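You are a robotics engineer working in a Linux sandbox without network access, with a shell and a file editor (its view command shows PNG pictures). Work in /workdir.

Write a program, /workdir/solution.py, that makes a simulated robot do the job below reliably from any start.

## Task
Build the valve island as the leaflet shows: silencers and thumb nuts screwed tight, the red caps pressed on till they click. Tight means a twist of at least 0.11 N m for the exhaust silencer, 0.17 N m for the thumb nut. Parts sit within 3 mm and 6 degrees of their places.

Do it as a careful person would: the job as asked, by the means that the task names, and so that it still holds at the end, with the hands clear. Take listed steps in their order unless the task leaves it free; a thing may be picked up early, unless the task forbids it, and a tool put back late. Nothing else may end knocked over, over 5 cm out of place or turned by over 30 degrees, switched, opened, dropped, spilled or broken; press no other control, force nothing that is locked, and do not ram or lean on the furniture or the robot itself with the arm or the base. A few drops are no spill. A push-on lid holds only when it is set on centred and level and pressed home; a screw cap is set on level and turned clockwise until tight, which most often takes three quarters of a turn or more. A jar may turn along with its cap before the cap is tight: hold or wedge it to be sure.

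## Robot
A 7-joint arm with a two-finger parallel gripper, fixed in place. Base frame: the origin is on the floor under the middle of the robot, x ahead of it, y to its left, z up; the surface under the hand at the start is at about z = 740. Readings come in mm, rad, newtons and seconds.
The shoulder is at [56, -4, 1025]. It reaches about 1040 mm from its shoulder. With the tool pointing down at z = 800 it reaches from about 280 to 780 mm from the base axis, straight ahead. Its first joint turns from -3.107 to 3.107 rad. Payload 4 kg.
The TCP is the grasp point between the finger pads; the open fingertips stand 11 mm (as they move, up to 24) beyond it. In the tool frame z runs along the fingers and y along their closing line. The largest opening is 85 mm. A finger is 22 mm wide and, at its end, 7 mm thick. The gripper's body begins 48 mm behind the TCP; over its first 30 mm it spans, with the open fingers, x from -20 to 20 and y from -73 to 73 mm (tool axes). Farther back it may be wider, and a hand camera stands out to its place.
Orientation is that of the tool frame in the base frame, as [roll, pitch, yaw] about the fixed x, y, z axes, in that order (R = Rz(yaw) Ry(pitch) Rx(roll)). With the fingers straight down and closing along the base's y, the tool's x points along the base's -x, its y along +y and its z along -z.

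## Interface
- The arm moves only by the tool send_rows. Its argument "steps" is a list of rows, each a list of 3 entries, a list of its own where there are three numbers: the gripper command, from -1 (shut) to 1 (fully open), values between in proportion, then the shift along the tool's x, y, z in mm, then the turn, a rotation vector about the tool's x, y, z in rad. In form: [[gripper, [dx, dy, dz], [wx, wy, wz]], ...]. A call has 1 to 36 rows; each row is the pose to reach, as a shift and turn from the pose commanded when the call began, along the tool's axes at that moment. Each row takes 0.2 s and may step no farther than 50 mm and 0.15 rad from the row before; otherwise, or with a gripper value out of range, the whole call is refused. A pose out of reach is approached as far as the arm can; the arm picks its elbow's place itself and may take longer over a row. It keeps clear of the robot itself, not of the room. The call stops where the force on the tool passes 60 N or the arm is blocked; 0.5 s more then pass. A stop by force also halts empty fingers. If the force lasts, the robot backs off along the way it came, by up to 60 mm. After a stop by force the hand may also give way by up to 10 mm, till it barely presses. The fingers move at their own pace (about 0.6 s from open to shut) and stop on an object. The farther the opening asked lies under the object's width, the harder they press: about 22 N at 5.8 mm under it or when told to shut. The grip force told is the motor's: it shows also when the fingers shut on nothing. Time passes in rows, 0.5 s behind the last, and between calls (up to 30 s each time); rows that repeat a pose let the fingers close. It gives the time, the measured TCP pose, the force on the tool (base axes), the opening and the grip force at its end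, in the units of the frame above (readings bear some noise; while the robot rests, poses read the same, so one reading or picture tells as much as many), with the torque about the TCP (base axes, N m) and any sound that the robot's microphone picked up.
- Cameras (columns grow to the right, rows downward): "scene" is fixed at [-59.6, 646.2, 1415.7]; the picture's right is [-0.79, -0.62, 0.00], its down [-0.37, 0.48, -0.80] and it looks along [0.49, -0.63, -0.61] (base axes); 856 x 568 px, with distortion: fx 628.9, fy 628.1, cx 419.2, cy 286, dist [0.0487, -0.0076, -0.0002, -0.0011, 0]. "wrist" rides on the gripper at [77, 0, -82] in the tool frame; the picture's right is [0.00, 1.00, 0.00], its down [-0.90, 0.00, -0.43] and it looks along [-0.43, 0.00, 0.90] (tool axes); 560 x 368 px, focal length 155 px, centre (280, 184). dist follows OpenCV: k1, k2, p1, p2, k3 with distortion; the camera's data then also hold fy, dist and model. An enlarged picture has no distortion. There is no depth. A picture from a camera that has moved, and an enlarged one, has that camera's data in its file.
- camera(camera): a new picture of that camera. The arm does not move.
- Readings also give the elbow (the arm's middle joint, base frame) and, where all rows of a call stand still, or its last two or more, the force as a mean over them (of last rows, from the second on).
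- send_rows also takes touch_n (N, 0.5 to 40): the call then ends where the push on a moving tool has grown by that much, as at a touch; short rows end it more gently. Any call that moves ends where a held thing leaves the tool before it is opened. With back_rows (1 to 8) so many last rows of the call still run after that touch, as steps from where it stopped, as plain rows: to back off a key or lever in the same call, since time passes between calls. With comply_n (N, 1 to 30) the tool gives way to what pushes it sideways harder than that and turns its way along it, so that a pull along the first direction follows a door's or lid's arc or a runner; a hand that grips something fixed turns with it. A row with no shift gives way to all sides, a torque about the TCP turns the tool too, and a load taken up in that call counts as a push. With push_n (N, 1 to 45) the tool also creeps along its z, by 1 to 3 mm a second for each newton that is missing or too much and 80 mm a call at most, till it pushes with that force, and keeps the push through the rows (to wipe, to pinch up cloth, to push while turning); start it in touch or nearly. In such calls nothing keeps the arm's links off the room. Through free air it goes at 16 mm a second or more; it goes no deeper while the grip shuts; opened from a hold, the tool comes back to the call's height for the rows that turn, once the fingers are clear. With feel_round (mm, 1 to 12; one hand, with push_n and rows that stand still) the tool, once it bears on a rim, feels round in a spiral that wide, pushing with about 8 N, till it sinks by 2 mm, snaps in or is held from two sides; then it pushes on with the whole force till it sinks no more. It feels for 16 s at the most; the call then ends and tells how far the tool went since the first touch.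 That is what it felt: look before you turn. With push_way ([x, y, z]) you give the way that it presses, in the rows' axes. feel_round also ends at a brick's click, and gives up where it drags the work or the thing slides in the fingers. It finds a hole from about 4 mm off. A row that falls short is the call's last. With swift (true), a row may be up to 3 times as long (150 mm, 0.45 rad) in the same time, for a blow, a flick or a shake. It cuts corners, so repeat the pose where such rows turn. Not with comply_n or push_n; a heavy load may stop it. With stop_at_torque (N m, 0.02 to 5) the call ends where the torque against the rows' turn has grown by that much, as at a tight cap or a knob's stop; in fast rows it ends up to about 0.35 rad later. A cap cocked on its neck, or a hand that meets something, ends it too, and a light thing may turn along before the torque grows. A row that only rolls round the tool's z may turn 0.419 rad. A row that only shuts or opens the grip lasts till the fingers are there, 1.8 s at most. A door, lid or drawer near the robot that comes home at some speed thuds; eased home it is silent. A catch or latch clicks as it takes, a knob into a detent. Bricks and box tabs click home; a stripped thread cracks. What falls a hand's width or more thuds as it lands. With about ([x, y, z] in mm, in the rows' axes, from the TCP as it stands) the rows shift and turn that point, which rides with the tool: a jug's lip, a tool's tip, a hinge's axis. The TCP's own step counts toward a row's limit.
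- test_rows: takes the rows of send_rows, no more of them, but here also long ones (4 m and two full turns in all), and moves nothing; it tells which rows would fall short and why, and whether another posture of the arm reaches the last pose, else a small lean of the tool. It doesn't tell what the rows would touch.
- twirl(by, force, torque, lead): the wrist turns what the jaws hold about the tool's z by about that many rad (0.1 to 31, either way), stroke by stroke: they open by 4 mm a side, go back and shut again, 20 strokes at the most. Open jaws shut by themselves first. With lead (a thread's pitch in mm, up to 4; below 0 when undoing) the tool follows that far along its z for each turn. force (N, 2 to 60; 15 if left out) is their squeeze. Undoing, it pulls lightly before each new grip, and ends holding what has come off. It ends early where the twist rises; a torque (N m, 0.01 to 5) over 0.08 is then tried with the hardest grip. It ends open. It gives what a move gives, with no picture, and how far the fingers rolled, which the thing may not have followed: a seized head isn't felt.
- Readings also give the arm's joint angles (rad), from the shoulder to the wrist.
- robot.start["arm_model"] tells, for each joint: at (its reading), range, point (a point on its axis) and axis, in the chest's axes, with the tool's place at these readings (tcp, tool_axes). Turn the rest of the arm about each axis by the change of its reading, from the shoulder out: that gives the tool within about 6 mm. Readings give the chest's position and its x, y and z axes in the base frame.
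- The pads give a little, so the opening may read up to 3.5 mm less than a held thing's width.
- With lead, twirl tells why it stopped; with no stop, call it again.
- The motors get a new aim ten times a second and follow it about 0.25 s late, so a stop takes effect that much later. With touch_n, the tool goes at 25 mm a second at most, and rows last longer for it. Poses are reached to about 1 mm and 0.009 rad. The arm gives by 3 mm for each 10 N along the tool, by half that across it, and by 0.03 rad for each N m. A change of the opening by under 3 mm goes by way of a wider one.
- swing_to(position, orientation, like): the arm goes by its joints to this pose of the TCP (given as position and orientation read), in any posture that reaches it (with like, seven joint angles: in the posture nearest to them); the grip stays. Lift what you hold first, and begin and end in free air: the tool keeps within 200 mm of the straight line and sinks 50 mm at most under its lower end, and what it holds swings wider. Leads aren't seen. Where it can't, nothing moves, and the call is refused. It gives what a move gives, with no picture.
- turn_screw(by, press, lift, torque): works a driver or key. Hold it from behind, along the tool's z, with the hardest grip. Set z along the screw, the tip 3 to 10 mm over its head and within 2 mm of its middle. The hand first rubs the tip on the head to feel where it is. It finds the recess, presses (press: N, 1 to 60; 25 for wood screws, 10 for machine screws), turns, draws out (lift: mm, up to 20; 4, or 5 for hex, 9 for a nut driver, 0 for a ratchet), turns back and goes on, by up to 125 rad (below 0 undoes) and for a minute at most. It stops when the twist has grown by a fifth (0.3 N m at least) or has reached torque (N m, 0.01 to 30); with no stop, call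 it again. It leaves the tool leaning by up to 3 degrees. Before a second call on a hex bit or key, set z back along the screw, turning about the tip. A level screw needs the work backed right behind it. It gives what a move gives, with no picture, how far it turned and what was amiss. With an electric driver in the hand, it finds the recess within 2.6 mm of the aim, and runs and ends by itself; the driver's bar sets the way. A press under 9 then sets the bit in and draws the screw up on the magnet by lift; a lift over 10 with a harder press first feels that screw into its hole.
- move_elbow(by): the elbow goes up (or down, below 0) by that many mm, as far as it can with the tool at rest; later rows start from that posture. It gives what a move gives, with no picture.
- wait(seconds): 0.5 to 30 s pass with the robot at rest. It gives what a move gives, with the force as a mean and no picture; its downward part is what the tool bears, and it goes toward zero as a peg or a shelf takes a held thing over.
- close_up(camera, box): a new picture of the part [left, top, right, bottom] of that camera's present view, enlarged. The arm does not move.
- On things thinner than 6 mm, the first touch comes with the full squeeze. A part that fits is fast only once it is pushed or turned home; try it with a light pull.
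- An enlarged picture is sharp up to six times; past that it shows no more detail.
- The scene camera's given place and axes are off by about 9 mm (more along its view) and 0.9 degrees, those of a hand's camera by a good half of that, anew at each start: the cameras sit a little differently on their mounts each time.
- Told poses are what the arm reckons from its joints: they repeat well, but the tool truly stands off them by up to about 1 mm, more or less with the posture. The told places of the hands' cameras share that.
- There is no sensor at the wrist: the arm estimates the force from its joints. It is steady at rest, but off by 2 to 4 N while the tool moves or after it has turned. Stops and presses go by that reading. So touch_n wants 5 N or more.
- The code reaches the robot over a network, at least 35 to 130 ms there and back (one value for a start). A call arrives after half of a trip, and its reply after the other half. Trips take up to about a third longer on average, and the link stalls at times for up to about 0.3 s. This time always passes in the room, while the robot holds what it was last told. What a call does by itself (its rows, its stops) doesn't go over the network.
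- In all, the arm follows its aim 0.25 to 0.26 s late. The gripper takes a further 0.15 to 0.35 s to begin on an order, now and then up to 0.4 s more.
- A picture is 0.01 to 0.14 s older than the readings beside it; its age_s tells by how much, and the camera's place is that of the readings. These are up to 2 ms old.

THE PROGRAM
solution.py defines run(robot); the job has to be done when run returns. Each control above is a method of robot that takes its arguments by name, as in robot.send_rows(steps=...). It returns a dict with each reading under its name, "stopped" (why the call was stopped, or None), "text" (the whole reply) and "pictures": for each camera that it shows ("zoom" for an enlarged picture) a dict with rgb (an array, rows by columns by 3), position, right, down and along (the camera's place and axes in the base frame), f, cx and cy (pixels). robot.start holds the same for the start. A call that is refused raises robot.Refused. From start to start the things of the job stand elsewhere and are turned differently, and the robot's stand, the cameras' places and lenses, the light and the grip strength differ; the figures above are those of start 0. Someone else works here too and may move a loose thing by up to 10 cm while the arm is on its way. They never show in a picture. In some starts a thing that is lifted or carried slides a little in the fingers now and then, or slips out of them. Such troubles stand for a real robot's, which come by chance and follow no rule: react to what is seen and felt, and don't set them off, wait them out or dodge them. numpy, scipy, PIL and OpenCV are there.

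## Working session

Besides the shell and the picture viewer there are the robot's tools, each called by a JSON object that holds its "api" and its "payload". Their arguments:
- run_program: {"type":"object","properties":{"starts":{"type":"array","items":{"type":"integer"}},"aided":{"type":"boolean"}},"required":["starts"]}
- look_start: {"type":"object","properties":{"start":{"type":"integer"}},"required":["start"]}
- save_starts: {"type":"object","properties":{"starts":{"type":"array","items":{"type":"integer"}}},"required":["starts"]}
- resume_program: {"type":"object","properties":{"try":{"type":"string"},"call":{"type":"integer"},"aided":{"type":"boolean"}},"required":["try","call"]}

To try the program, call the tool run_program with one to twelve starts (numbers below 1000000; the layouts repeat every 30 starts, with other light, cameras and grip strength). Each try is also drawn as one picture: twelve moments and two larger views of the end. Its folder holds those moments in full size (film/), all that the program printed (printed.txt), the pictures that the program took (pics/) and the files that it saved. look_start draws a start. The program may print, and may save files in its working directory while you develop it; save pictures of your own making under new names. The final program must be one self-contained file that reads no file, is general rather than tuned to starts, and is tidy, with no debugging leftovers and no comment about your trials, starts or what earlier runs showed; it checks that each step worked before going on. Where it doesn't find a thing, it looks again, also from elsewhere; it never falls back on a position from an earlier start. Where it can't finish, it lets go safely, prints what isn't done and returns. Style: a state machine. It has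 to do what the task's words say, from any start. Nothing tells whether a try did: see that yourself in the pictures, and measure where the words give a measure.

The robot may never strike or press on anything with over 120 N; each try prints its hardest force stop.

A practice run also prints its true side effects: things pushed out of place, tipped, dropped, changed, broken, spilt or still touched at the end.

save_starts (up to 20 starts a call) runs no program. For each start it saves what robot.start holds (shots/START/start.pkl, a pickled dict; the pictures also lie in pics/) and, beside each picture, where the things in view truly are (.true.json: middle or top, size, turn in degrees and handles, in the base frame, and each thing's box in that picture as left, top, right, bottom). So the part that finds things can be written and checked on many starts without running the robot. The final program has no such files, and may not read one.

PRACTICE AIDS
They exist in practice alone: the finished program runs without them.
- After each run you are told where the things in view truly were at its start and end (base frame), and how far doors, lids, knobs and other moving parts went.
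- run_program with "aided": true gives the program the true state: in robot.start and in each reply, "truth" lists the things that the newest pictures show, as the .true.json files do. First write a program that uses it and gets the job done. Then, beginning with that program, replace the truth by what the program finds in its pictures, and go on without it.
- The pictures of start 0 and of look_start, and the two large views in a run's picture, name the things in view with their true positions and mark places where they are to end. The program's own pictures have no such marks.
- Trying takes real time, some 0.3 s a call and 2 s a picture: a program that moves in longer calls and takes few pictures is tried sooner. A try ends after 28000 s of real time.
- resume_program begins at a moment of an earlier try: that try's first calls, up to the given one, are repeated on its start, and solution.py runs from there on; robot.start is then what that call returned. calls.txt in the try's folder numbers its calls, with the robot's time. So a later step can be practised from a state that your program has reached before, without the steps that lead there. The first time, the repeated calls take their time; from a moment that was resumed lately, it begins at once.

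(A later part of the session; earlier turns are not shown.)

```bash
cd /workdir; ls; wc -l src/*; cat build.sh; cat src/a_base.py src/b_shapes.py
```

```text
__pycache__
build.sh
exp_base.py
mont.py
pics
runs
shots
solution.py
src
start0
tmp
   97 src/a_base.py
  232 src/b_shapes.py
  276 src/c_view.py
  189 src/d_arm.py
  246 src/e_find.py
  155 src/f_bench.py
  255 src/g_plan.py
  565 src/h_job.py
 2015 total
#!/bin/bash
cd /workdir; cat src/[a-z]_*.py > solution.py
[ -n "$1" ] && cat tmp/dev.py >> solution.py
[ "$1" = inject ] && cat tmp/inject.py >> solution.py
python3 -m py_compile solution.py && wc -l solution.py
"""Builds the valve island that the leaflet shows.

The hand camera is calibrated on the manifold, the bench is surveyed, and a state machine
takes each part through: find, pick, (set down nearer or upright), fit, check.
Lengths are in mm and angles in rad; poses are 4 x 4 matrices in the base frame.
"""
import re
from copy import copy
from functools import lru_cache
from itertools import product

import cv2
import numpy as np
from numpy.lib.stride_tricks import sliding_window_view
from scipy.optimize import least_squares
from scipy.spatial import ConvexHull
from scipy.spatial.transform import Rotation


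class Trouble(Exception):
    """A step did not go as planned; the state machine decides what follows."""


# ---------------------------------------------------------------- geometry

X, Y, Z = np.eye(3)


def pose(position=(0, 0, 0), rotation=None):
    matrix = np.eye(4)
    matrix[:3, 3] = position
    if rotation is not None:
        matrix[:3, :3] = rotation
    return matrix


def rot(vector):
    return Rotation.from_rotvec(vector).as_matrix()


def rotvec(matrix):
    return Rotation.from_matrix(matrix[:3, :3]).as_rotvec()


def turn(vector):
    return pose(rotation=rot(vector))


def shift(x=0.0, y=0.0, z=0.0):
    return pose((x, y, z))


def inverse(matrix):
    return pose(-matrix[:3, :3].T @ matrix[:3, 3], matrix[:3, :3].T)


def apply(matrix, points):
    return np.asarray(points, float) @ matrix[:3, :3].T + matrix[:3, 3]


def norm(vector):
    return np.linalg.norm(vector, axis=-1)


def unit(vector):
    return vector / np.maximum(norm(vector)[..., None], 1e-12)


def wrap(angle):
    return (angle + np.pi) % (2 * np.pi) - np.pi


def heading(vector):
    return np.arctan2(vector[1], vector[0])


def ramp(value, low, high):
    """0 at low, 1 at high, in proportion between them."""
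    return np.clip((value - low) / (high - low), 0, 1)


DOWN = turn(np.pi * X)


def pointing_down(position, yaw, lean=(0, 0, 0)):
    """A tool pose with the fingers down, then leant by a level rotation vector."""
    return pose(position) @ turn(lean) @ turn(yaw * Z) @ DOWN


def bend(first, second):
    """The shortest rotation vector that takes one unit vector to another."""
    axis = np.cross(first, second)
    if norm(axis) < 1e-6:
        return np.pi * (first @ second < 0) * unit(np.cross(first, (0.0, 1.0, 0.0)))
    return unit(axis) * np.arctan2(norm(axis), first @ second)


# ---------------------------------------------------------------- shapes


class Solid:
    """A convex piece of a shape. A plain piece does not have the shape's colour."""

    def __init__(self, corners, plain=False):
        self.corners, self.plain = np.array(corners, float), plain
        self.hull = ConvexHull(self.corners)
        self.planes = np.unique(self.hull.equations.round(5), axis=0)

    def edges(self):
        """Each edge with the normals of the faces on its two sides."""
        for face, neighbours in enumerate(self.hull.neighbors):
            for k, other in enumerate(neighbours):
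                sides = self.hull.equations[[face, other], :3]
                if other > face and sides[0] @ sides[1] < 0.9999:
                    yield *self.corners[np.delete(self.hull.simplices[face], k)], sides


def box(xs, ys, zs, plain=False):
    return Solid(list(product(xs, ys, zs)), plain)


def lathe(*profile, at=(0, 0), plain=False, sides=24):
    """A round piece from its (radius, height) profile."""
    angles = np.arange(sides) * 2 * np.pi / sides
    circle = np.c_[np.cos(angles), np.sin(angles)] * np.pi / sides / np.sin(np.pi / sides)
    return Solid([(*(at + r * c), z) for r, z in profile for c in circle], plain)


def spot(radius, z, at=(0, 0), plain=True):
    """A round mark or the mouth of a hole on a level face."""
    return lathe((radius, z - 0.08), (radius, z + 0.08), at=at, plain=plain, sides=16)


class Shape:
    """A rigid body made of convex solids, with points along their edges."""

    def __init__(self, *solids, spacing=2.0):
        self.solids = solids
        self.planes = np.vstack([solid.planes for solid in solids])
        self.firsts = np.cumsum([0] + [len(solid.planes) for solid in solids[:-1]])
        self.plain = np.array([solid.plain for solid in solids])
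        self.corners = np.vstack([solid.corners for solid in solids])
        self.middle = (self.corners.min(0) + self.corners.max(0)) / 2
        self.half = self.corners.max(0) - self.middle
        self.radius = norm(self.corners - self.middle).max()
        points, steps, sides, shares = [], [], [], []
        for start, end, normals in (edge for solid in solids for edge in solid.edges()):
            count = int(np.ceil(norm(end - start) / spacing))
            points += [start + (end - start) * (k + 0.5) / count for k in range(count)]
            steps += [(end - start) / count] * count
            sides += [normals] * count
            shares += [min(45 / norm(end - start), 1)] * count  # long edges must not outvote short
        self.points, self.steps = np.array(points), np.array(steps)
        self.sides, self.shares = np.array(sides), np.array(shares)
        self.sharp = np.sum(self.sides[:, 0] * self.sides[:, 1], axis=1) < 0.85

    def heights(self, place):
        """The lowest and the highest z of the shape at a pose."""
        z = self.corners @ place[2, :3] + place[2, 3]
        return z.min(), z.max()

    def distance(self, points):
        """How far points lie outside the shape at least; below 0 inside."""
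        heights = points @ self.planes[:, :3].T + self.planes[:, 3]
        return np.maximum.reduceat(heights, self.firsts, axis=1).min(axis=1)

    def cast(self, eye, points, grow=-0.02):
        """The first solid on each ray from the eye, and its range (1 at the point itself)."""
        rate = (points - eye) @ self.planes[:, :3].T + 1e-9
        reach = (grow - self.planes[:, :3] @ eye - self.planes[:, 3]) / rate
        enter = np.maximum.reduceat(np.where(rate < 0, reach, 0), self.firsts, axis=1)
        leave = np.minimum.reduceat(np.where(rate > 0, reach, np.inf), self.firsts, axis=1)
        enter[enter >= leave] = np.inf
        return enter.argmin(axis=1), enter.min(axis=1)

    def outline(self, eye):
        """The edge points in sight of an eye, and which of them lie on a silhouette."""
        facing = np.einsum("nsk,nk->ns", self.sides, eye - self.points) > 0
        rim = facing[:, 0] != facing[:, 1]
        index = np.flatnonzero(rim | (facing[:, 0] & self.sharp))
        index = index[self.cast(eye, self.points[index])[1] >= 1]
        return index, rim[index]

    def rests(self):
        """The poses in which the shape lies still on a level surface."""
        volumes = [solid.hull.volume for solid in self.solids]
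        weight = np.average([s.corners.mean(0) for s in self.solids], axis=0, weights=volumes)
        hull = Shape(Solid(self.corners), spacing=1e3)
        for *normal, offset in hull.planes:
            normal = unit(np.array(normal))
            foot = weight - normal * (normal @ weight + offset - 0.01)
            if hull.distance(foot[None])[0] < 0.011:
                rest = turn(bend(normal, -Z))
                yield shift(*-apply(rest, self.middle)[:2], -offset) @ rest


class Kind:
    """A sort of thing: its shape (standing on its foot), its colour and how it can lie."""

    def __init__(self, name, colour, shape, round_=False, twins=(), loose=True):
        self.name, self.colour, self.shape = name, colour, shape
        self.round, self.loose = round_, loose
        self.twins = [np.eye(4)] + [pose(shape.middle) @ turn(np.pi * axis) @ pose(-shape.middle)
                                    for axis in twins]
        self.rests = [np.eye(4)]
        for rest in shape.rests() if loose else ():
            if not any(self.lie_alike(rest @ twin, known)
                       for twin in self.twins for known in self.rests):
                self.rests.append(rest)

    def lie_alike(self, first, second):
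        return norm((first[2, :3] - second[2, :3])[2 * self.round:]) < 0.15

    def yaws(self, rest):
        """The turns about the vertical in which a rest looks different."""
        if self.round and abs(rest[2, 2]) > 0.99:
            return [0.0]
        half = any(norm((rest @ twin)[2, :3] - rest[2, :3]) < 0.1 for twin in self.twins[1:])
        count = int(max(self.shape.radius * 1.1, 16))
        return np.arange(0, np.pi if half else 2 * np.pi, np.pi / (count // 2))


class Thing:
    """A kind of thing at a pose, with the mark that it earned when it was seen there."""

    def __init__(self, kind, place, mark=1.0):
        self.kind, self.shape, self.mark = kind, kind.shape, mark
        self.place = max((place @ twin for twin in kind.twins), key=lambda p: round(p[2, 2], 3))

    @property
    def upright(self):
        return self.place[2, 2] > 0.95

    @property
    def middle(self):
        return apply(self.place, self.shape.middle)



STEM = np.array([0.0, 13.0, 62.0])
POCKETS = [-70.0, -35.0, 0.0, 35.0, 70.0]
PORTS = [(-140.0, 8.0), (140.0, 8.0)]
STUDS = [(-101.0, -14.0), (101.0, -14.0)]
STUD_TOP = 44.0
MANIFOLD_HEIGHT = 31.0
POCKET_DEPTH = 6.0
TRAY_FLOOR = 4.0
BAR_REST = 16.0

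BODY = box((-10, 10), (-26, 26), (0, 28))
VALVE = Shape(BODY, lathe((4.5, 28), (4.5, 60.8), (3.4, 62), at=STEM[:2], plain=True, sides=16))
GREEN = Kind("green valve", "green", VALVE)
ORANGE = Kind("orange valve", "orange", VALVE)
BLOCK = Kind("blanking block", "bright", Shape(BODY), twins=(X, Y, Z))
SILENCER = Kind("silencer", "bronze", round_=True, shape=Shape(
    lathe((3.8, 0), (4.5, 1), (4.5, 8.4), sides=16), lathe((11.1, 8.4), (11.1, 19.7)),
    lathe((8.9, 19.7), (7.1, 39.8), (5, 42))))
NUT = Kind("thumb nut", "dark", round_=True, shape=Shape(
    lathe((6.6, 0), (6.6, 8.4)), lathe((12.6, 8.4), (12.6, 17.8)), spot(3.8, 17.8, plain=False),
    spot(3.8, 0, plain=False)))
COIL = Kind("coil", "dark", round_=True, twins=(X,), shape=Shape(
    lathe((11.5, 0), (11.5, 8.6)), lathe((11.5, 8.6), (11.5, 15.9), plain=True),
    lathe((11.5, 15.9), (11.5, 24.6)), spot(5, 24.6, plain=False), spot(5, 0, plain=False)))
CAP = Kind("red cap", "red", round_=True, shape=Shape(
    lathe((8.5, 0), (8.5, 11.5), (7, 13)), spot(4.8, 0, plain=False)))
BAR = Kind("clamp bar", "blue", twins=(X, Y, Z), shape=Shape(
    box((-112, 112), (-8, 8), (0, 8)),
    *[spot(3.6, z, (x, 0)) for x, _ in STUDS for z in (0, 8)], spacing=4))
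PARTS = [SILENCER, GREEN, ORANGE, BLOCK, BAR, NUT, COIL, CAP]

RINGS = Shape(*[spot(4.4, 0, (x, y)) for x in POCKETS for y in (-14, 0, 14)], spacing=3)
MANIFOLD = Kind("manifold", None, loose=False, shape=Shape(
    box((-157, 157), (-32.5, 32.5), (-MANIFOLD_HEIGHT, 0)),
    box((-83.5, 83.5), (-29.7, 29.7), (0, POCKET_DEPTH)), box((-175, -157), (-10, 10), (-26, -5)),
    *[lathe((3, 0), (3, STUD_TOP), at=at, sides=8) for at in STUDS], spacing=6))
TRAY = Kind("tray", "slate", loose=False, twins=(Z,), shape=Shape(
    box((-120, 120), (-145, 145), (0, TRAY_FLOOR)),
    *[box((115 * s, 120 * s), (-145, 145), (0, 10)) for s in (-1, 1)],
    *[box((-120, 120), (140 * s, 145 * s), (0, 10)) for s in (-1, 1)], spacing=10))
TRAY_OUTLINE = Kind("tray", "slate", loose=False, twins=(Z,), shape=Shape(
    box((-120, 120), (-145, 145), (0, 9)), spacing=10))
BIN = Kind("bin", "yellow", loose=False, shape=Shape(Solid(
    [(x, y, z) for x in (-75, 75) for y, z in ((0, 0), (0, 60), (55, 125), (230, 125), (230, 0))]),
    spacing=10))
LEAFLET = Kind("leaflet", "bright", loose=False, shape=Shape(Solid(
    [(x, y, z) for x in (-210, 210) for y, z in ((0, 0), (4, 0), (153, 264), (157, 264))]),
    spacing=10))
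HOLDER = Kind("holder", "grey", loose=False, twins=(Z,), shape=Shape(
    box((-47, 47), (-17.5, 17.5), (0, 12)),
    *[spot(5, 12, (x, 0), plain=False) for x in (-30, 30)], spacing=4))
REST = Kind("bar rest", "dark", loose=False, twins=(Z,), shape=Shape(
    box((-65, 65), (-22.5, 22.5), (0, 4)),
    *[box((50 * s, 60 * s), (-21, 21), (4, BAR_REST)) for s in (-1, 1)], spacing=4))
STRAYS = {colour: Kind("unknown thing", colour, loose=False, shape=Shape(
    lathe((radius, 0), (radius, height), sides=8), spacing=8))
    for colour, radius, height in (("red", 10, 20), ("bronze", 14, 42), ("green", 24, 45),
                                   ("orange", 24, 45), ("blue", 30, 70))}


def fingertip(gap):
    """How far the fingertips stand beyond the TCP at an opening."""
    return np.sqrt(57.15 ** 2 - (gap / 2 - 5.3) ** 2) - 32.85


@lru_cache(maxsize=None)
def hand_shape(gap, whole=True):
    """The gripper in the tool frame; the whole of it has the camera and the wrist too."""
    tip, inner = fingertip(gap), gap / 2
    knee = np.array([np.interp(gap, (0, 30, 85), way) for way in ((63, 68, 71), (-63, -69, -87))])
    solids = [Solid([(x, side * y, z) for x, side in product((-20, 20), (-1, 1))
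                     for y, z in ((24, -48), (43, -72), (40, -100))])]
    if whole:
        solids += [lathe((39, -330), (39, -100), sides=10), box((-54, -31), (-16, 16), (-121, -82)),
                   box((64, 97), (-22, 22), (-114, -84)), box((32, 73), (-45, 45), (-164, -138))]
    for side in (-1, 1):
        def piece(half_width, *section):
            return Solid([(x, side * y, z) for x in (-half_width, half_width) for y, z in section])
        solids += [
            piece(11, (inner, tip), (inner + 7.5, tip), (inner, tip - 37.5),
                  (inner + 7.5, tip - 37.5)),
            piece(7, (inner + 7.5, tip - 6.5), (inner + 12, tip - 6.5), (inner + 14.5, tip - 37),
                  (inner + 7.5, tip - 37)),
            piece(19.5, (inner, tip - 38), (inner + 14, tip - 38), (inner + 16, tip - 48),
                  (22, -82), (6, -76)),
            piece(12.5, (inner + 10, tip - 37), (inner + 27, tip - 38), (inner + 33, tip - 47),
                  knee, knee - 7, (30, -90))]
    return Shape(*solids, spacing=7)
```

```bash
cd /workdir; cat src/c_view.py src/d_arm.py
```

```text
# ---------------------------------------------------------------- pictures

CAMERA_MOUNT = pose((76.9, 0, -80.85), rot(-0.4453 * Y) @ rot(np.pi / 2 * Z))
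WRIST_PICTURE = np.array([560, 368])
WRIST_FOCAL = 155.1
FULL_GAP = 85.0

# hue, half its range (degrees) and least saturation
HUES = {"red": (357, 15, 0.33), "orange": (20, 8, 0.38), "bronze": (39, 11, 0.33),
        "yellow": (48, 9, 0.45), "green": (135, 32, 0.25), "blue": (212, 14, 0.5),
        "slate": (218, 12, 0.24)}


def sample(image, pixels):
    """Bilinear values of an image at an array of pixels (n x m x 2)."""
    pixels = np.clip(pixels, -1e4, 1e4).astype(np.float32)
    return cv2.remap(image, pixels[..., 0], pixels[..., 1], cv2.INTER_LINEAR,
                     borderMode=cv2.BORDER_REPLICATE)


def blur(image, sigma):
    return cv2.GaussianBlur(image, (0, 0), sigma)


def grid(xs, ys):
    return np.dstack(np.meshgrid(xs, ys)).astype(float)


def colour_map(rgb, colour, ground):
    """How far each pixel has a colour, from 0 to 1; ground is the bench's brightness."""
    hue, saturation, value = cv2.split(cv2.cvtColor(rgb, cv2.COLOR_RGB2HSV))
    if colour == "dark":
        return ramp(value / ground, 0.8, 0.6) * ramp(saturation, 0.45, 0.3)
    if colour == "grey":
        return ramp(value / ground, 0.88, 0.78) * ramp(saturation, 0.3, 0.2)
    if colour == "bright":
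        return ramp(value / ground, 1.06, 1.18) * ramp(saturation, 0.25, 0.17)
    middle, width, least = HUES[colour]
    return (ramp(abs((hue - middle + 180) % 360 - 180), width + 2, width - 2)
            * ramp(saturation, least - 0.08, least + 0.08))


class View:
    """A picture with the pose of its camera. Screens are things that may hide a part of it."""

    def __init__(self, picture, correction=np.eye(4), tint=np.ones(3), gap=None):
        self.rgb = (np.asarray(picture["rgb"]) / tint).astype(np.float32)
        axes = np.array([picture["right"], picture["down"], picture["along"]], float).T
        self.told = pose(picture["position"], Rotation.from_matrix(axes).as_matrix())
        self.tool = self.told @ inverse(CAMERA_MOUNT)
        self.focal = picture["f"]
        self.centre = np.array([picture["cx"], picture["cy"]]) - 0.5
        self.screens = [] if gap is None else [(hand_shape(round(gap), False), self.tool)]
        self.pose = self.told @ correction

    @property
    def eye(self):
        return self.pose[:3, 3]

    def behind(self, things):
        """The same view with more things that screen it."""
        view = copy(self)
        view.screens = self.screens + [(thing.shape, thing.place) for thing in things]
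        return view

    def project(self, points):
        local = (points - self.eye) @ self.pose[:3, :3]
        return local[..., :2] / np.maximum(local[..., 2:], 1e-3) * self.focal + self.centre

    def rays(self, pixels):
        return (pixels - self.centre) / self.focal @ self.pose[:3, :2].T + self.pose[:3, 2]

    def on_level(self, point, z):
        """Where the ray through a point meets the level plane at height z."""
        return self.eye + (point - self.eye) * (z - self.eye[2]) / (point[2] - self.eye[2])

    def scale(self, point):
        """Pixels per mm at a point."""
        return self.focal / max((point - self.eye) @ self.pose[:3, 2], 1.0)

    def shows(self, points):
        """Which points are inside the picture and not screened."""
        pixels = self.project(points)
        shown = np.all((pixels >= 1) & (pixels <= np.array(self.rgb.shape[1::-1]) - 2), axis=-1)
        for shape, place in self.screens:
            back = inverse(place)
            shown[shown] = shape.cast(apply(back, self.eye), apply(back, points[shown]),
                                      grow=0.8)[1] > 1
        return shown

    def resample(self, points):
        """The picture at a regular array of points, and which of them it shows."""
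        pixels = self.project(points)
        coarse = points[::3, ::3]
        shown = self.shows(coarse.reshape(-1, 3)).reshape(coarse.shape[:2])
        shown = shown.repeat(3, 0).repeat(3, 1)[:points.shape[0], :points.shape[1]]
        steps = norm(np.diff(pixels, axis=1))[shown[:, 1:]]
        smooth = blur(self.rgb, max(0.4 * np.median(steps), 0.3)) if len(steps) else self.rgb
        return sample(smooth, pixels), shown

    def plan(self, cells, z):
        """The picture as it falls on the cells of a level plane."""
        return self.resample(np.dstack([cells, np.full(cells.shape[:2], z)]))

    def facing(self, point, step, half):
        """The view turned to a point, with pixels of step mm there, and which are valid."""
        view, way = copy(self), point - self.eye
        view.pose = pose(self.eye, rot(bend(self.pose[:3, 2], unit(way))) @ self.pose[:3, :3])
        view.focal, view.centre = norm(way) / step, np.full(2, float(half))
        cells = grid(np.arange(2 * half + 1), np.arange(2 * half + 1))
        view.rgb, valid = self.resample(self.eye + norm(way) * view.rays(cells))
        return view, valid


class Trace:
    """The edges of a shape as a view should show them."""

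    def __init__(self, shape, place, view):
        self.shape, self.place, self.view = shape, place, view
        self.eye = apply(inverse(place), view.eye)
        index, self.rim = shape.outline(self.eye)
        self.local, self.steps = shape.points[index], shape.steps[index]
        self.points = apply(place, self.local)
        self.pixels = view.project(self.points)
        along = view.project(self.points + self.steps @ place[:3, :3].T) - self.pixels
        self.normals = unit(along)[:, ::-1] * (1, -1)
        self.weights = norm(along) * np.where(self.rim, 1.0, 0.5) * shape.shares[index]

    def probes(self, depth, colour):
        """Points on both sides of the silhouettes, whether they have the colour, and weights.

        Of a bright thing only the top is brighter than the bench, so its sides do not count."""
        rim = self.local[self.rim]
        across = depth * unit(np.cross(rim - self.eye, self.steps[self.rim]))
        points = np.vstack([rim + across, rim - across])
        solid, reach = self.shape.cast(self.eye, points)
        coloured = np.isfinite(reach) & ~self.shape.plain[solid]
        weights = np.tile(self.weights[self.rim], 2)
        if colour == "bright":
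            hits = apply(self.place, self.eye + np.minimum(reach, 9)[:, None] * (points - self.eye))
            weights[coloured & (hits[:, 2] < self.shape.heights(self.place)[1] - 1)] *= 0.01
        return apply(self.place, points), coloured, weights

    def match(self, reach):
        """Looks across each edge, up to reach mm, for the edge in the picture."""
        scale = self.view.scale(apply(self.place, self.shape.middle))
        span = max(reach * scale, 1.3)
        step = max(span / 12, 0.35)
        offsets = step * np.arange(-int(span / step) - 3, int(span / step) + 4)
        line = self.pixels[:, None] + offsets[:, None] * self.normals[:, None]
        along = self.normals[:, None, ::-1] * (1, -1) * max(0.4 * scale, 1)
        profile = sum(sample(self.view.rgb, line + k * along) for k in (-1, 0, 1)) / 3
        profile = cv2.GaussianBlur(profile, (5, 1), 1.0)
        slope = norm(profile[:, 3:-1] - profile[:, 1:-3])
        contrast = norm(profile[:, 4:] - profile[:, :-4]) / (norm(profile[:, 2:-2]) + 40)
        peaks = (slope[:, 1:-1] >= slope[:, :-2]) & (slope[:, 1:-1] > slope[:, 2:])
        appeal = (peaks * np.sqrt(contrast[:, 1:-1])
                  * np.exp(-(offsets[3:-3] / span) ** 2))
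        rows, best = np.arange(len(line)), appeal.argmax(axis=1) + 1
        left, top, right = (slope[rows, best + k] for k in (-1, 0, 1))
        self.offsets = offsets[best + 2] + step * (right - left) / (
            2 * np.maximum(2 * top - left - right, 1e-6))
        self.shown = self.view.shows(self.points)
        self.found = (ramp(contrast[rows, best], 0.02, 0.08) * peaks[rows, best - 1]
                      * self.shown)
        self.targets = self.pixels + np.clip(self.offsets, -span, span)[:, None] * self.normals
        self.slack = max(0.25 * span, 0.4)
        return self

    def misses(self, place, view=None):
        """How far the edges of the shape at a pose miss the edges found, in pixels."""
        pixels = (view or self.view).project(apply(place, self.local))
        return np.sum((pixels - self.targets) * self.normals, axis=1)


def nudge(place, frame, change):
    """A pose shifted and turned by six numbers in the axes of a frame."""
    return frame @ pose(change[:3], rot(change[3:])) @ inverse(frame) @ place


def refine(shape, place, views, give, axes=np.eye(3), reaches=(2.5, 1.5, 0.8, 0.6)):
    """Fits a shape to the edges in the views. Give: how far it may shift and turn (axes)."""
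    frame, give = pose(apply(place, shape.middle), axes), np.array(give, float)
    free = np.flatnonzero(give)
    change = np.zeros(6)
    for reach in reaches:
        traces = [Trace(shape, nudge(place, frame, change), view).match(reach) for view in views]
        trust = np.concatenate([t.found * np.minimum(t.weights / 6, 1) for t in traces])
        slack = np.concatenate([np.full(len(t.local), t.slack) for t in traces])

        def misses(change):
            moved = nudge(place, frame, change)
            return np.concatenate([trace.misses(moved) for trace in traces]) / slack

        miss = misses(change)
        slopes = np.array([misses(change + 1e-3 * give * row) - miss
                           for row in np.eye(6)[free]]).T * 1e3
        step = np.zeros(len(free))
        for _ in range(4):
            weighed = slopes.T * trust / (1 + (miss + slopes @ step) ** 2)
            step = -np.linalg.solve(weighed @ slopes + np.eye(len(free)),
                                    weighed @ miss + change[free] / give[free])
        change[free] += step * give[free]
    return nudge(place, frame, change)


def judge(kind, place, view):
    """A mark from 0 to 1 for a thing being at a pose, and the share of it that is in sight."""
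    coarse = max(kind.shape.radius / 120, 1)
    trace = Trace(kind.shape, place, view).match(0.9 * coarse)
    weights = trace.weights * trace.shown
    if weights.sum() < 0.15 * trace.weights.sum():
        return 0.0, 0.0
    scale = view.scale(apply(place, kind.shape.middle))
    near = ramp(abs(trace.offsets) / max(0.7 * coarse * scale, 1), 1.2, 0.6)
    mark = np.average(trace.found * near, weights=weights)
    if kind.colour:
        points, coloured, share = trace.probes(1.8 * coarse, kind.colour)
        share = share * view.shows(points) + 1e-9
        rgb = sample(view.rgb, view.project(points)[None])
        colour = colour_map(rgb, kind.colour, np.median(rgb[0, ~coloured].max(axis=1)) + 1)[0]
        match = (np.average(colour[coloured], weights=share[coloured])
                 - np.average(colour[~coloured], weights=share[~coloured]))
        if kind.colour not in HUES:
            match = max(match, 0.5 * mark)  # glare can make a top look like the bench
        mark = 0.6 * mark + 0.4 * match
    return mark, weights.sum() / trace.weights.sum()


class Patch:
    """The edges and colours about a point of a view, for trying many poses on them."""

    def __init__(self, view, point, radius, slide):
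        self.step = max(radius / 32, 1.0)
        self.slide = int(slide / self.step)
        self.half = int(1.25 * radius / self.step) + self.slide + 4
        self.view, self.valid = view.facing(point, self.step, self.half)
        logs = np.log(blur(self.view.rgb, 0.5) + 15)
        gx, gy = np.gradient(logs, axis=1), np.gradient(logs, axis=0)
        total = np.sqrt(np.sum(gx ** 2 + gy ** 2, axis=2)) + 1e-6
        ridge = ramp(total, 0.03, 0.13) * (total / cv2.dilate(total, np.ones((3, 3)))) ** 2
        self.edges = [blur(ridge * (norm(gx * np.cos(a) + gy * np.sin(a)) / total) ** 6, 0.8)
                      for a in np.arange(8) * np.pi / 8]

    def search(self, kind, places):
        """Slides each pose over the patch to where it fits best. Gives their (mark, pose)."""
        ground = np.median(self.view.rgb.max(axis=2)[self.valid]) + 1
        colour = colour_map(self.view.rgb, kind.colour, ground) if kind.colour else 0 * self.valid
        layers = (np.array([*self.edges, colour]) * self.valid).astype(np.float32)
        size = 2 * self.slide + 1
        windows = sliding_window_view(layers, (size, size), axis=(1, 2))
        results = []
        for place in places:
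            trace = Trace(kind.shape, place, self.view)
            points, coloured, share = trace.probes(1.8 * self.step, kind.colour)
            share = np.where(coloured, share / share[coloured].sum(),
                             -share / share[~coloured].sum())
            layer = np.r_[np.round(heading(trace.normals.T) * 8 / np.pi) % 8, np.full(len(share), 8)]
            pixels = np.vstack([trace.pixels, self.view.project(points)]) - self.slide
            columns, rows = np.clip(np.round(pixels), 0, windows.shape[1] - 1).astype(int).T
            weights = np.r_[1.5 * trace.weights / trace.weights.sum(), 0.7 * share]
            marks = np.tensordot(weights.astype(np.float32),
                                 windows[layer.astype(int), rows, columns], 1)
            best = np.array(np.unravel_index(marks.argmax(), marks.shape))[::-1] - self.slide
            middle = apply(place, kind.shape.middle)
            ray = self.view.rays(self.view.project(middle) + best)
            moved = self.view.on_level(self.view.eye + ray, middle[2])
            results.append((marks.max(), pose(moved - middle) @ place))
        return results


def ranked(results):
    """The (mark, pose) results, the best first."""
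    return sorted(results, key=lambda result: -result[0])


# ---------------------------------------------------------------- the arm

POSE_SCATTER = np.array([0.35, 0.003])  # of the tool about its command: mm, rad
GIVE = 0.6  # of the arm and its servos along the tool, mm per N


class Arm:
    """Moves the tool through poses of the base frame and keeps track of the commanded pose."""

    def __init__(self, robot):
        self.robot = robot
        model, chest = robot.start["arm_model"], np.array(robot.start["chest position"])
        joints = chest + model["point"]
        self.shoulder = np.array([*joints[0, :2], joints[1, 2]])
        self.upper, self.fore = norm(joints[3] - joints[1]), norm(joints[5] - joints[3])
        self.hand = norm(joints[5] - chest - model["tcp"])
        self.limits = np.array(model["range"])
        self.correction, self.tint = np.eye(4), np.ones(3)
        self.bias, self.pictures = np.zeros(3), 0
        self.opening, self.clicked = FULL_GAP, False
        self.aim, self.doubt = np.eye(4), np.ones(2)
        self.take(robot.start)
        self.seen(robot.start["pictures"]["wrist"])

    # readings

    def take(self, reply, expected=None):
        """Notes a reply; True if the tool is where it was expected.

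        Readings scatter about the commanded pose, which is therefore filtered from them."""
        self.reply = reply
        self.gap, self.joints = reply["finger_gap"], np.array(reply["joint angles"])
        self.stopped = reply.get("stopped") or ""
        self.clicked |= any(sound in str(reply.get("heard")) for sound in ("click", "snap"))
        self.force = np.array(reply.get("mean force") or reply["contact_force"])
        self.tool = pose(np.array(reply["position"]) + self.bias,
                         Rotation.from_euler("xyz", reply["orientation"]).as_matrix())
        if expected is None:
            self.aim, self.doubt = self.tool.copy(), 9 * POSE_SCATTER ** 2
            return False
        off, twist = self.tool[:3, 3] - expected[:3, 3], rotvec(self.tool @ inverse(expected))
        self.doubt += (self.doubt[1] * norm(expected[:3, 3] - self.aim[:3, 3]) ** 2 + 0.002, 1e-7)
        agrees = np.array([norm(off) < 3 + 2 * np.sqrt(self.doubt[0]), norm(twist) < 0.02])
        gain = np.where(agrees, self.doubt / (self.doubt + POSE_SCATTER ** 2), 1)
        self.aim = pose(expected[:3, 3] + gain[0] * off, rot(gain[1] * twist) @ expected[:3, :3])
        self.doubt = gain * POSE_SCATTER ** 2
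        if self.stopped:
            self.aim[:3, 3], self.doubt[0] = self.tool[:3, 3], 4.0
        return agrees.all() and not self.stopped

    def seen(self, picture):
        """Makes a view of a hand picture, and keeps the readings in step with its pose."""
        view = View(picture, self.correction, self.tint, self.gap)
        self.pictures += 1
        change = (view.tool[:3, 3] - self.reply["position"] - self.bias) / min(self.pictures, 12)
        self.bias = self.bias + change
        self.aim[:3, 3] += change
        self.tool = view.tool
        return view

    def look(self, point=None, zoom=1.0):
        """A hand picture, enlarged about a point."""
        if point is None:
            return self.seen(self.robot.camera(camera="wrist")["pictures"]["wrist"])
        local = apply(inverse(self.tool @ CAMERA_MOUNT @ self.correction), point)
        half = WRIST_PICTURE / 2 / zoom
        middle = local[:2] / max(local[2], 1.0) * WRIST_FOCAL + WRIST_PICTURE / 2
        middle = np.clip(middle, half, WRIST_PICTURE - half)
        frame = [int(round(v)) for v in (*(middle - half), *(middle + half))]
        return self.seen(self.robot.close_up(camera="wrist", box=frame)["pictures"]["zoom"])

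    # reach

    def reaches(self, tool):
        """Whether the arm takes a tool pose, or each of many, with its elbow up and to spare."""
        x, y, z = (tool[..., :3, 3] - self.hand * tool[..., :3, 2] - self.shoulder).T
        azimuth, radius = np.arctan2(y, x), np.hypot(x, y)
        elbow = np.arccos(np.clip((radius ** 2 + z ** 2 - self.upper ** 2 - self.fore ** 2)
                                  / (2 * self.upper * self.fore), -1, 1))
        pitch = (np.arctan2(radius, z)
                 - np.arctan2(self.fore * np.sin(elbow), self.upper + self.fore * np.cos(elbow)))
        forearm = Rotation.from_euler("ZY", np.stack([azimuth, pitch + elbow], axis=-1))
        ahead, aside, along = np.moveaxis(forearm.inv().as_matrix() @ tool[..., :3, :3], -2, 0)
        roll = np.arctan(aside.T[2] / (ahead.T[2] + 1e-9))
        flex = np.arctan2(ahead.T[2] * np.cos(roll) + aside.T[2] * np.sin(roll), along.T[2])
        spin = wrap(np.pi - np.arctan2(*(aside.T * np.cos(roll) - ahead.T * np.sin(roll))[:2]))
        angles = np.stack([azimuth, pitch, 0 * roll, elbow, -roll, flex, spin], axis=-1)
        inside = (angles > self.limits[:, 0] + 0.1) & (angles < self.limits[:, 1] - 0.05)
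        return (inside.all(axis=-1) & (elbow > 0.35) & ((radius > 270) | (z > 0))
                & (abs(spin) < 2.7) & (abs(self.spin(tool)) < 2.7))

    def enters(self, tool):
        """Whether the arm reaches a pose and the way in to it."""
        return self.reaches(tool) & self.reaches(tool @ shift(z=-70))

    def outward(self, point):
        return (point - self.shoulder) * (1, 1, 0)

    def spin(self, tool):
        """The tool's yaw against the outward direction; the last joint follows this closely."""
        yaw = np.arctan2(tool[..., 1, 0] + tool[..., 0, 1], tool[..., 0, 0] - tool[..., 1, 1])
        return wrap(yaw - heading(self.outward(tool[..., :3, 3]).T))

    def arc(self, start, end, count):
        """Poses from start to end round the shoulder, turning the way the last joint allows."""
        def polar(tool):
            way = self.outward(tool[:3, 3])
            lean = rot(-heading(way) * Z) @ bend(-Z, tool[:3, 2])
            return np.r_[heading(way), norm(way), tool[2, 3], self.spin(tool), lean]

        first, last = polar(start), polar(end)
        first[3] = self.joints[6] + wrap(first[3] - self.joints[6])
        poses = []
        for azimuth, radius, z, spin, *lean in np.linspace(first, last, count + 1)[1:]:
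            round_ = rot(azimuth * Z)
            x, y, _ = self.shoulder + radius * round_[:, 0]
            poses.append(pointing_down((x, y, z), azimuth + spin, round_ @ lean))
        return poses

    def swing(self, start, end, finer=1):
        """An arc in steps that a row may take, or finer."""
        poses = [start] + self.arc(start, end, 12)
        steps = [inverse(a) @ b for a, b in zip(poses, poses[1:])]
        rows = 12 * max(max(norm(s[:3, 3]) / 45, norm(rotvec(s)) / 0.14) for s in steps)
        return self.arc(start, end, finer * int(np.ceil(rows + 1e-6)))

    @staticmethod
    def line(start, end, step):
        """Poses along a straight line, at most step apart."""
        way, twist = end[:3, 3] - start[:3, 3], rotvec(end @ inverse(start))
        count = int(np.ceil(max(norm(way) / step, norm(twist) / 0.12, 1e-6)))
        return [pose(start[:3, 3] + way * t, rot(twist * t) @ start[:3, :3])
                for t in np.linspace(0, 1, count + 1)[1:]]

    # motion

    def rows(self, poses):
        local = [inverse(self.aim) @ target for target in poses]
        grip = float(np.clip(2 * self.opening / FULL_GAP - 1, -1, 1))
        return [[grip, p[:3, 3].tolist(), rotvec(p).tolist()] for p in local]

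    def follow(self, poses, **options):
        """Goes through the poses; True if nothing stopped the move."""
        while poses:
            too_far = [norm(rotvec(inverse(self.aim) @ p)) > 2.9 for p in poses[:36]]
            count = (too_far + [True]).index(True)
            reply = self.robot.send_rows(steps=self.rows(poses[:count]), **options)
            if not self.take(reply, poses[count - 1]):
                return False
            poses = poses[count:]
        return True

    def go(self, poses):
        """Goes through the poses, and makes up for a small miss at the end."""
        if self.follow(poses):
            return
        near = norm(self.tool[:3, 3] - poses[-1][:3, 3]) < 15 and norm(self.force) < 10
        if self.stopped or not near or not self.straight(poses[-1]):
            raise Trouble(self.stopped or "the arm fell short")

    def straight(self, target, step=20.0, **options):
        return self.follow(self.line(self.aim, target, step), **options)

    def grip(self, opening):
        self.opening = opening
        self.follow([self.aim])

    def push(self, force, rows=8, **options):
        """Presses along the tool with a force."""
        self.take(self.robot.send_rows(steps=self.rows([self.aim] * rows), push_n=force, **options))

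    def ease(self):
        """Takes most of the push off what the tool bears on."""
        bearing = -self.force @ self.tool[:3, 2]
        if bearing > 6:
            self.follow([self.aim @ shift(z=-GIVE * (bearing - 3))])

    def twirl(self, angle, **options):
        """Turns a part in strokes; gives the twist that it ended at, or 0 if it turned freely."""
        self.take(self.robot.twirl(by=float(angle), **options))
        self.opening = self.gap
        told = re.search(r"about ([\d.]+) N m", self.stopped)
        return float(told[1]) if told else options["torque"] * ("rose to" in self.stopped)

    def raise_elbow(self):
        if abs(self.joints[2]) > 0.35:
            self.take(self.robot.move_elbow(by=200), self.aim)
```

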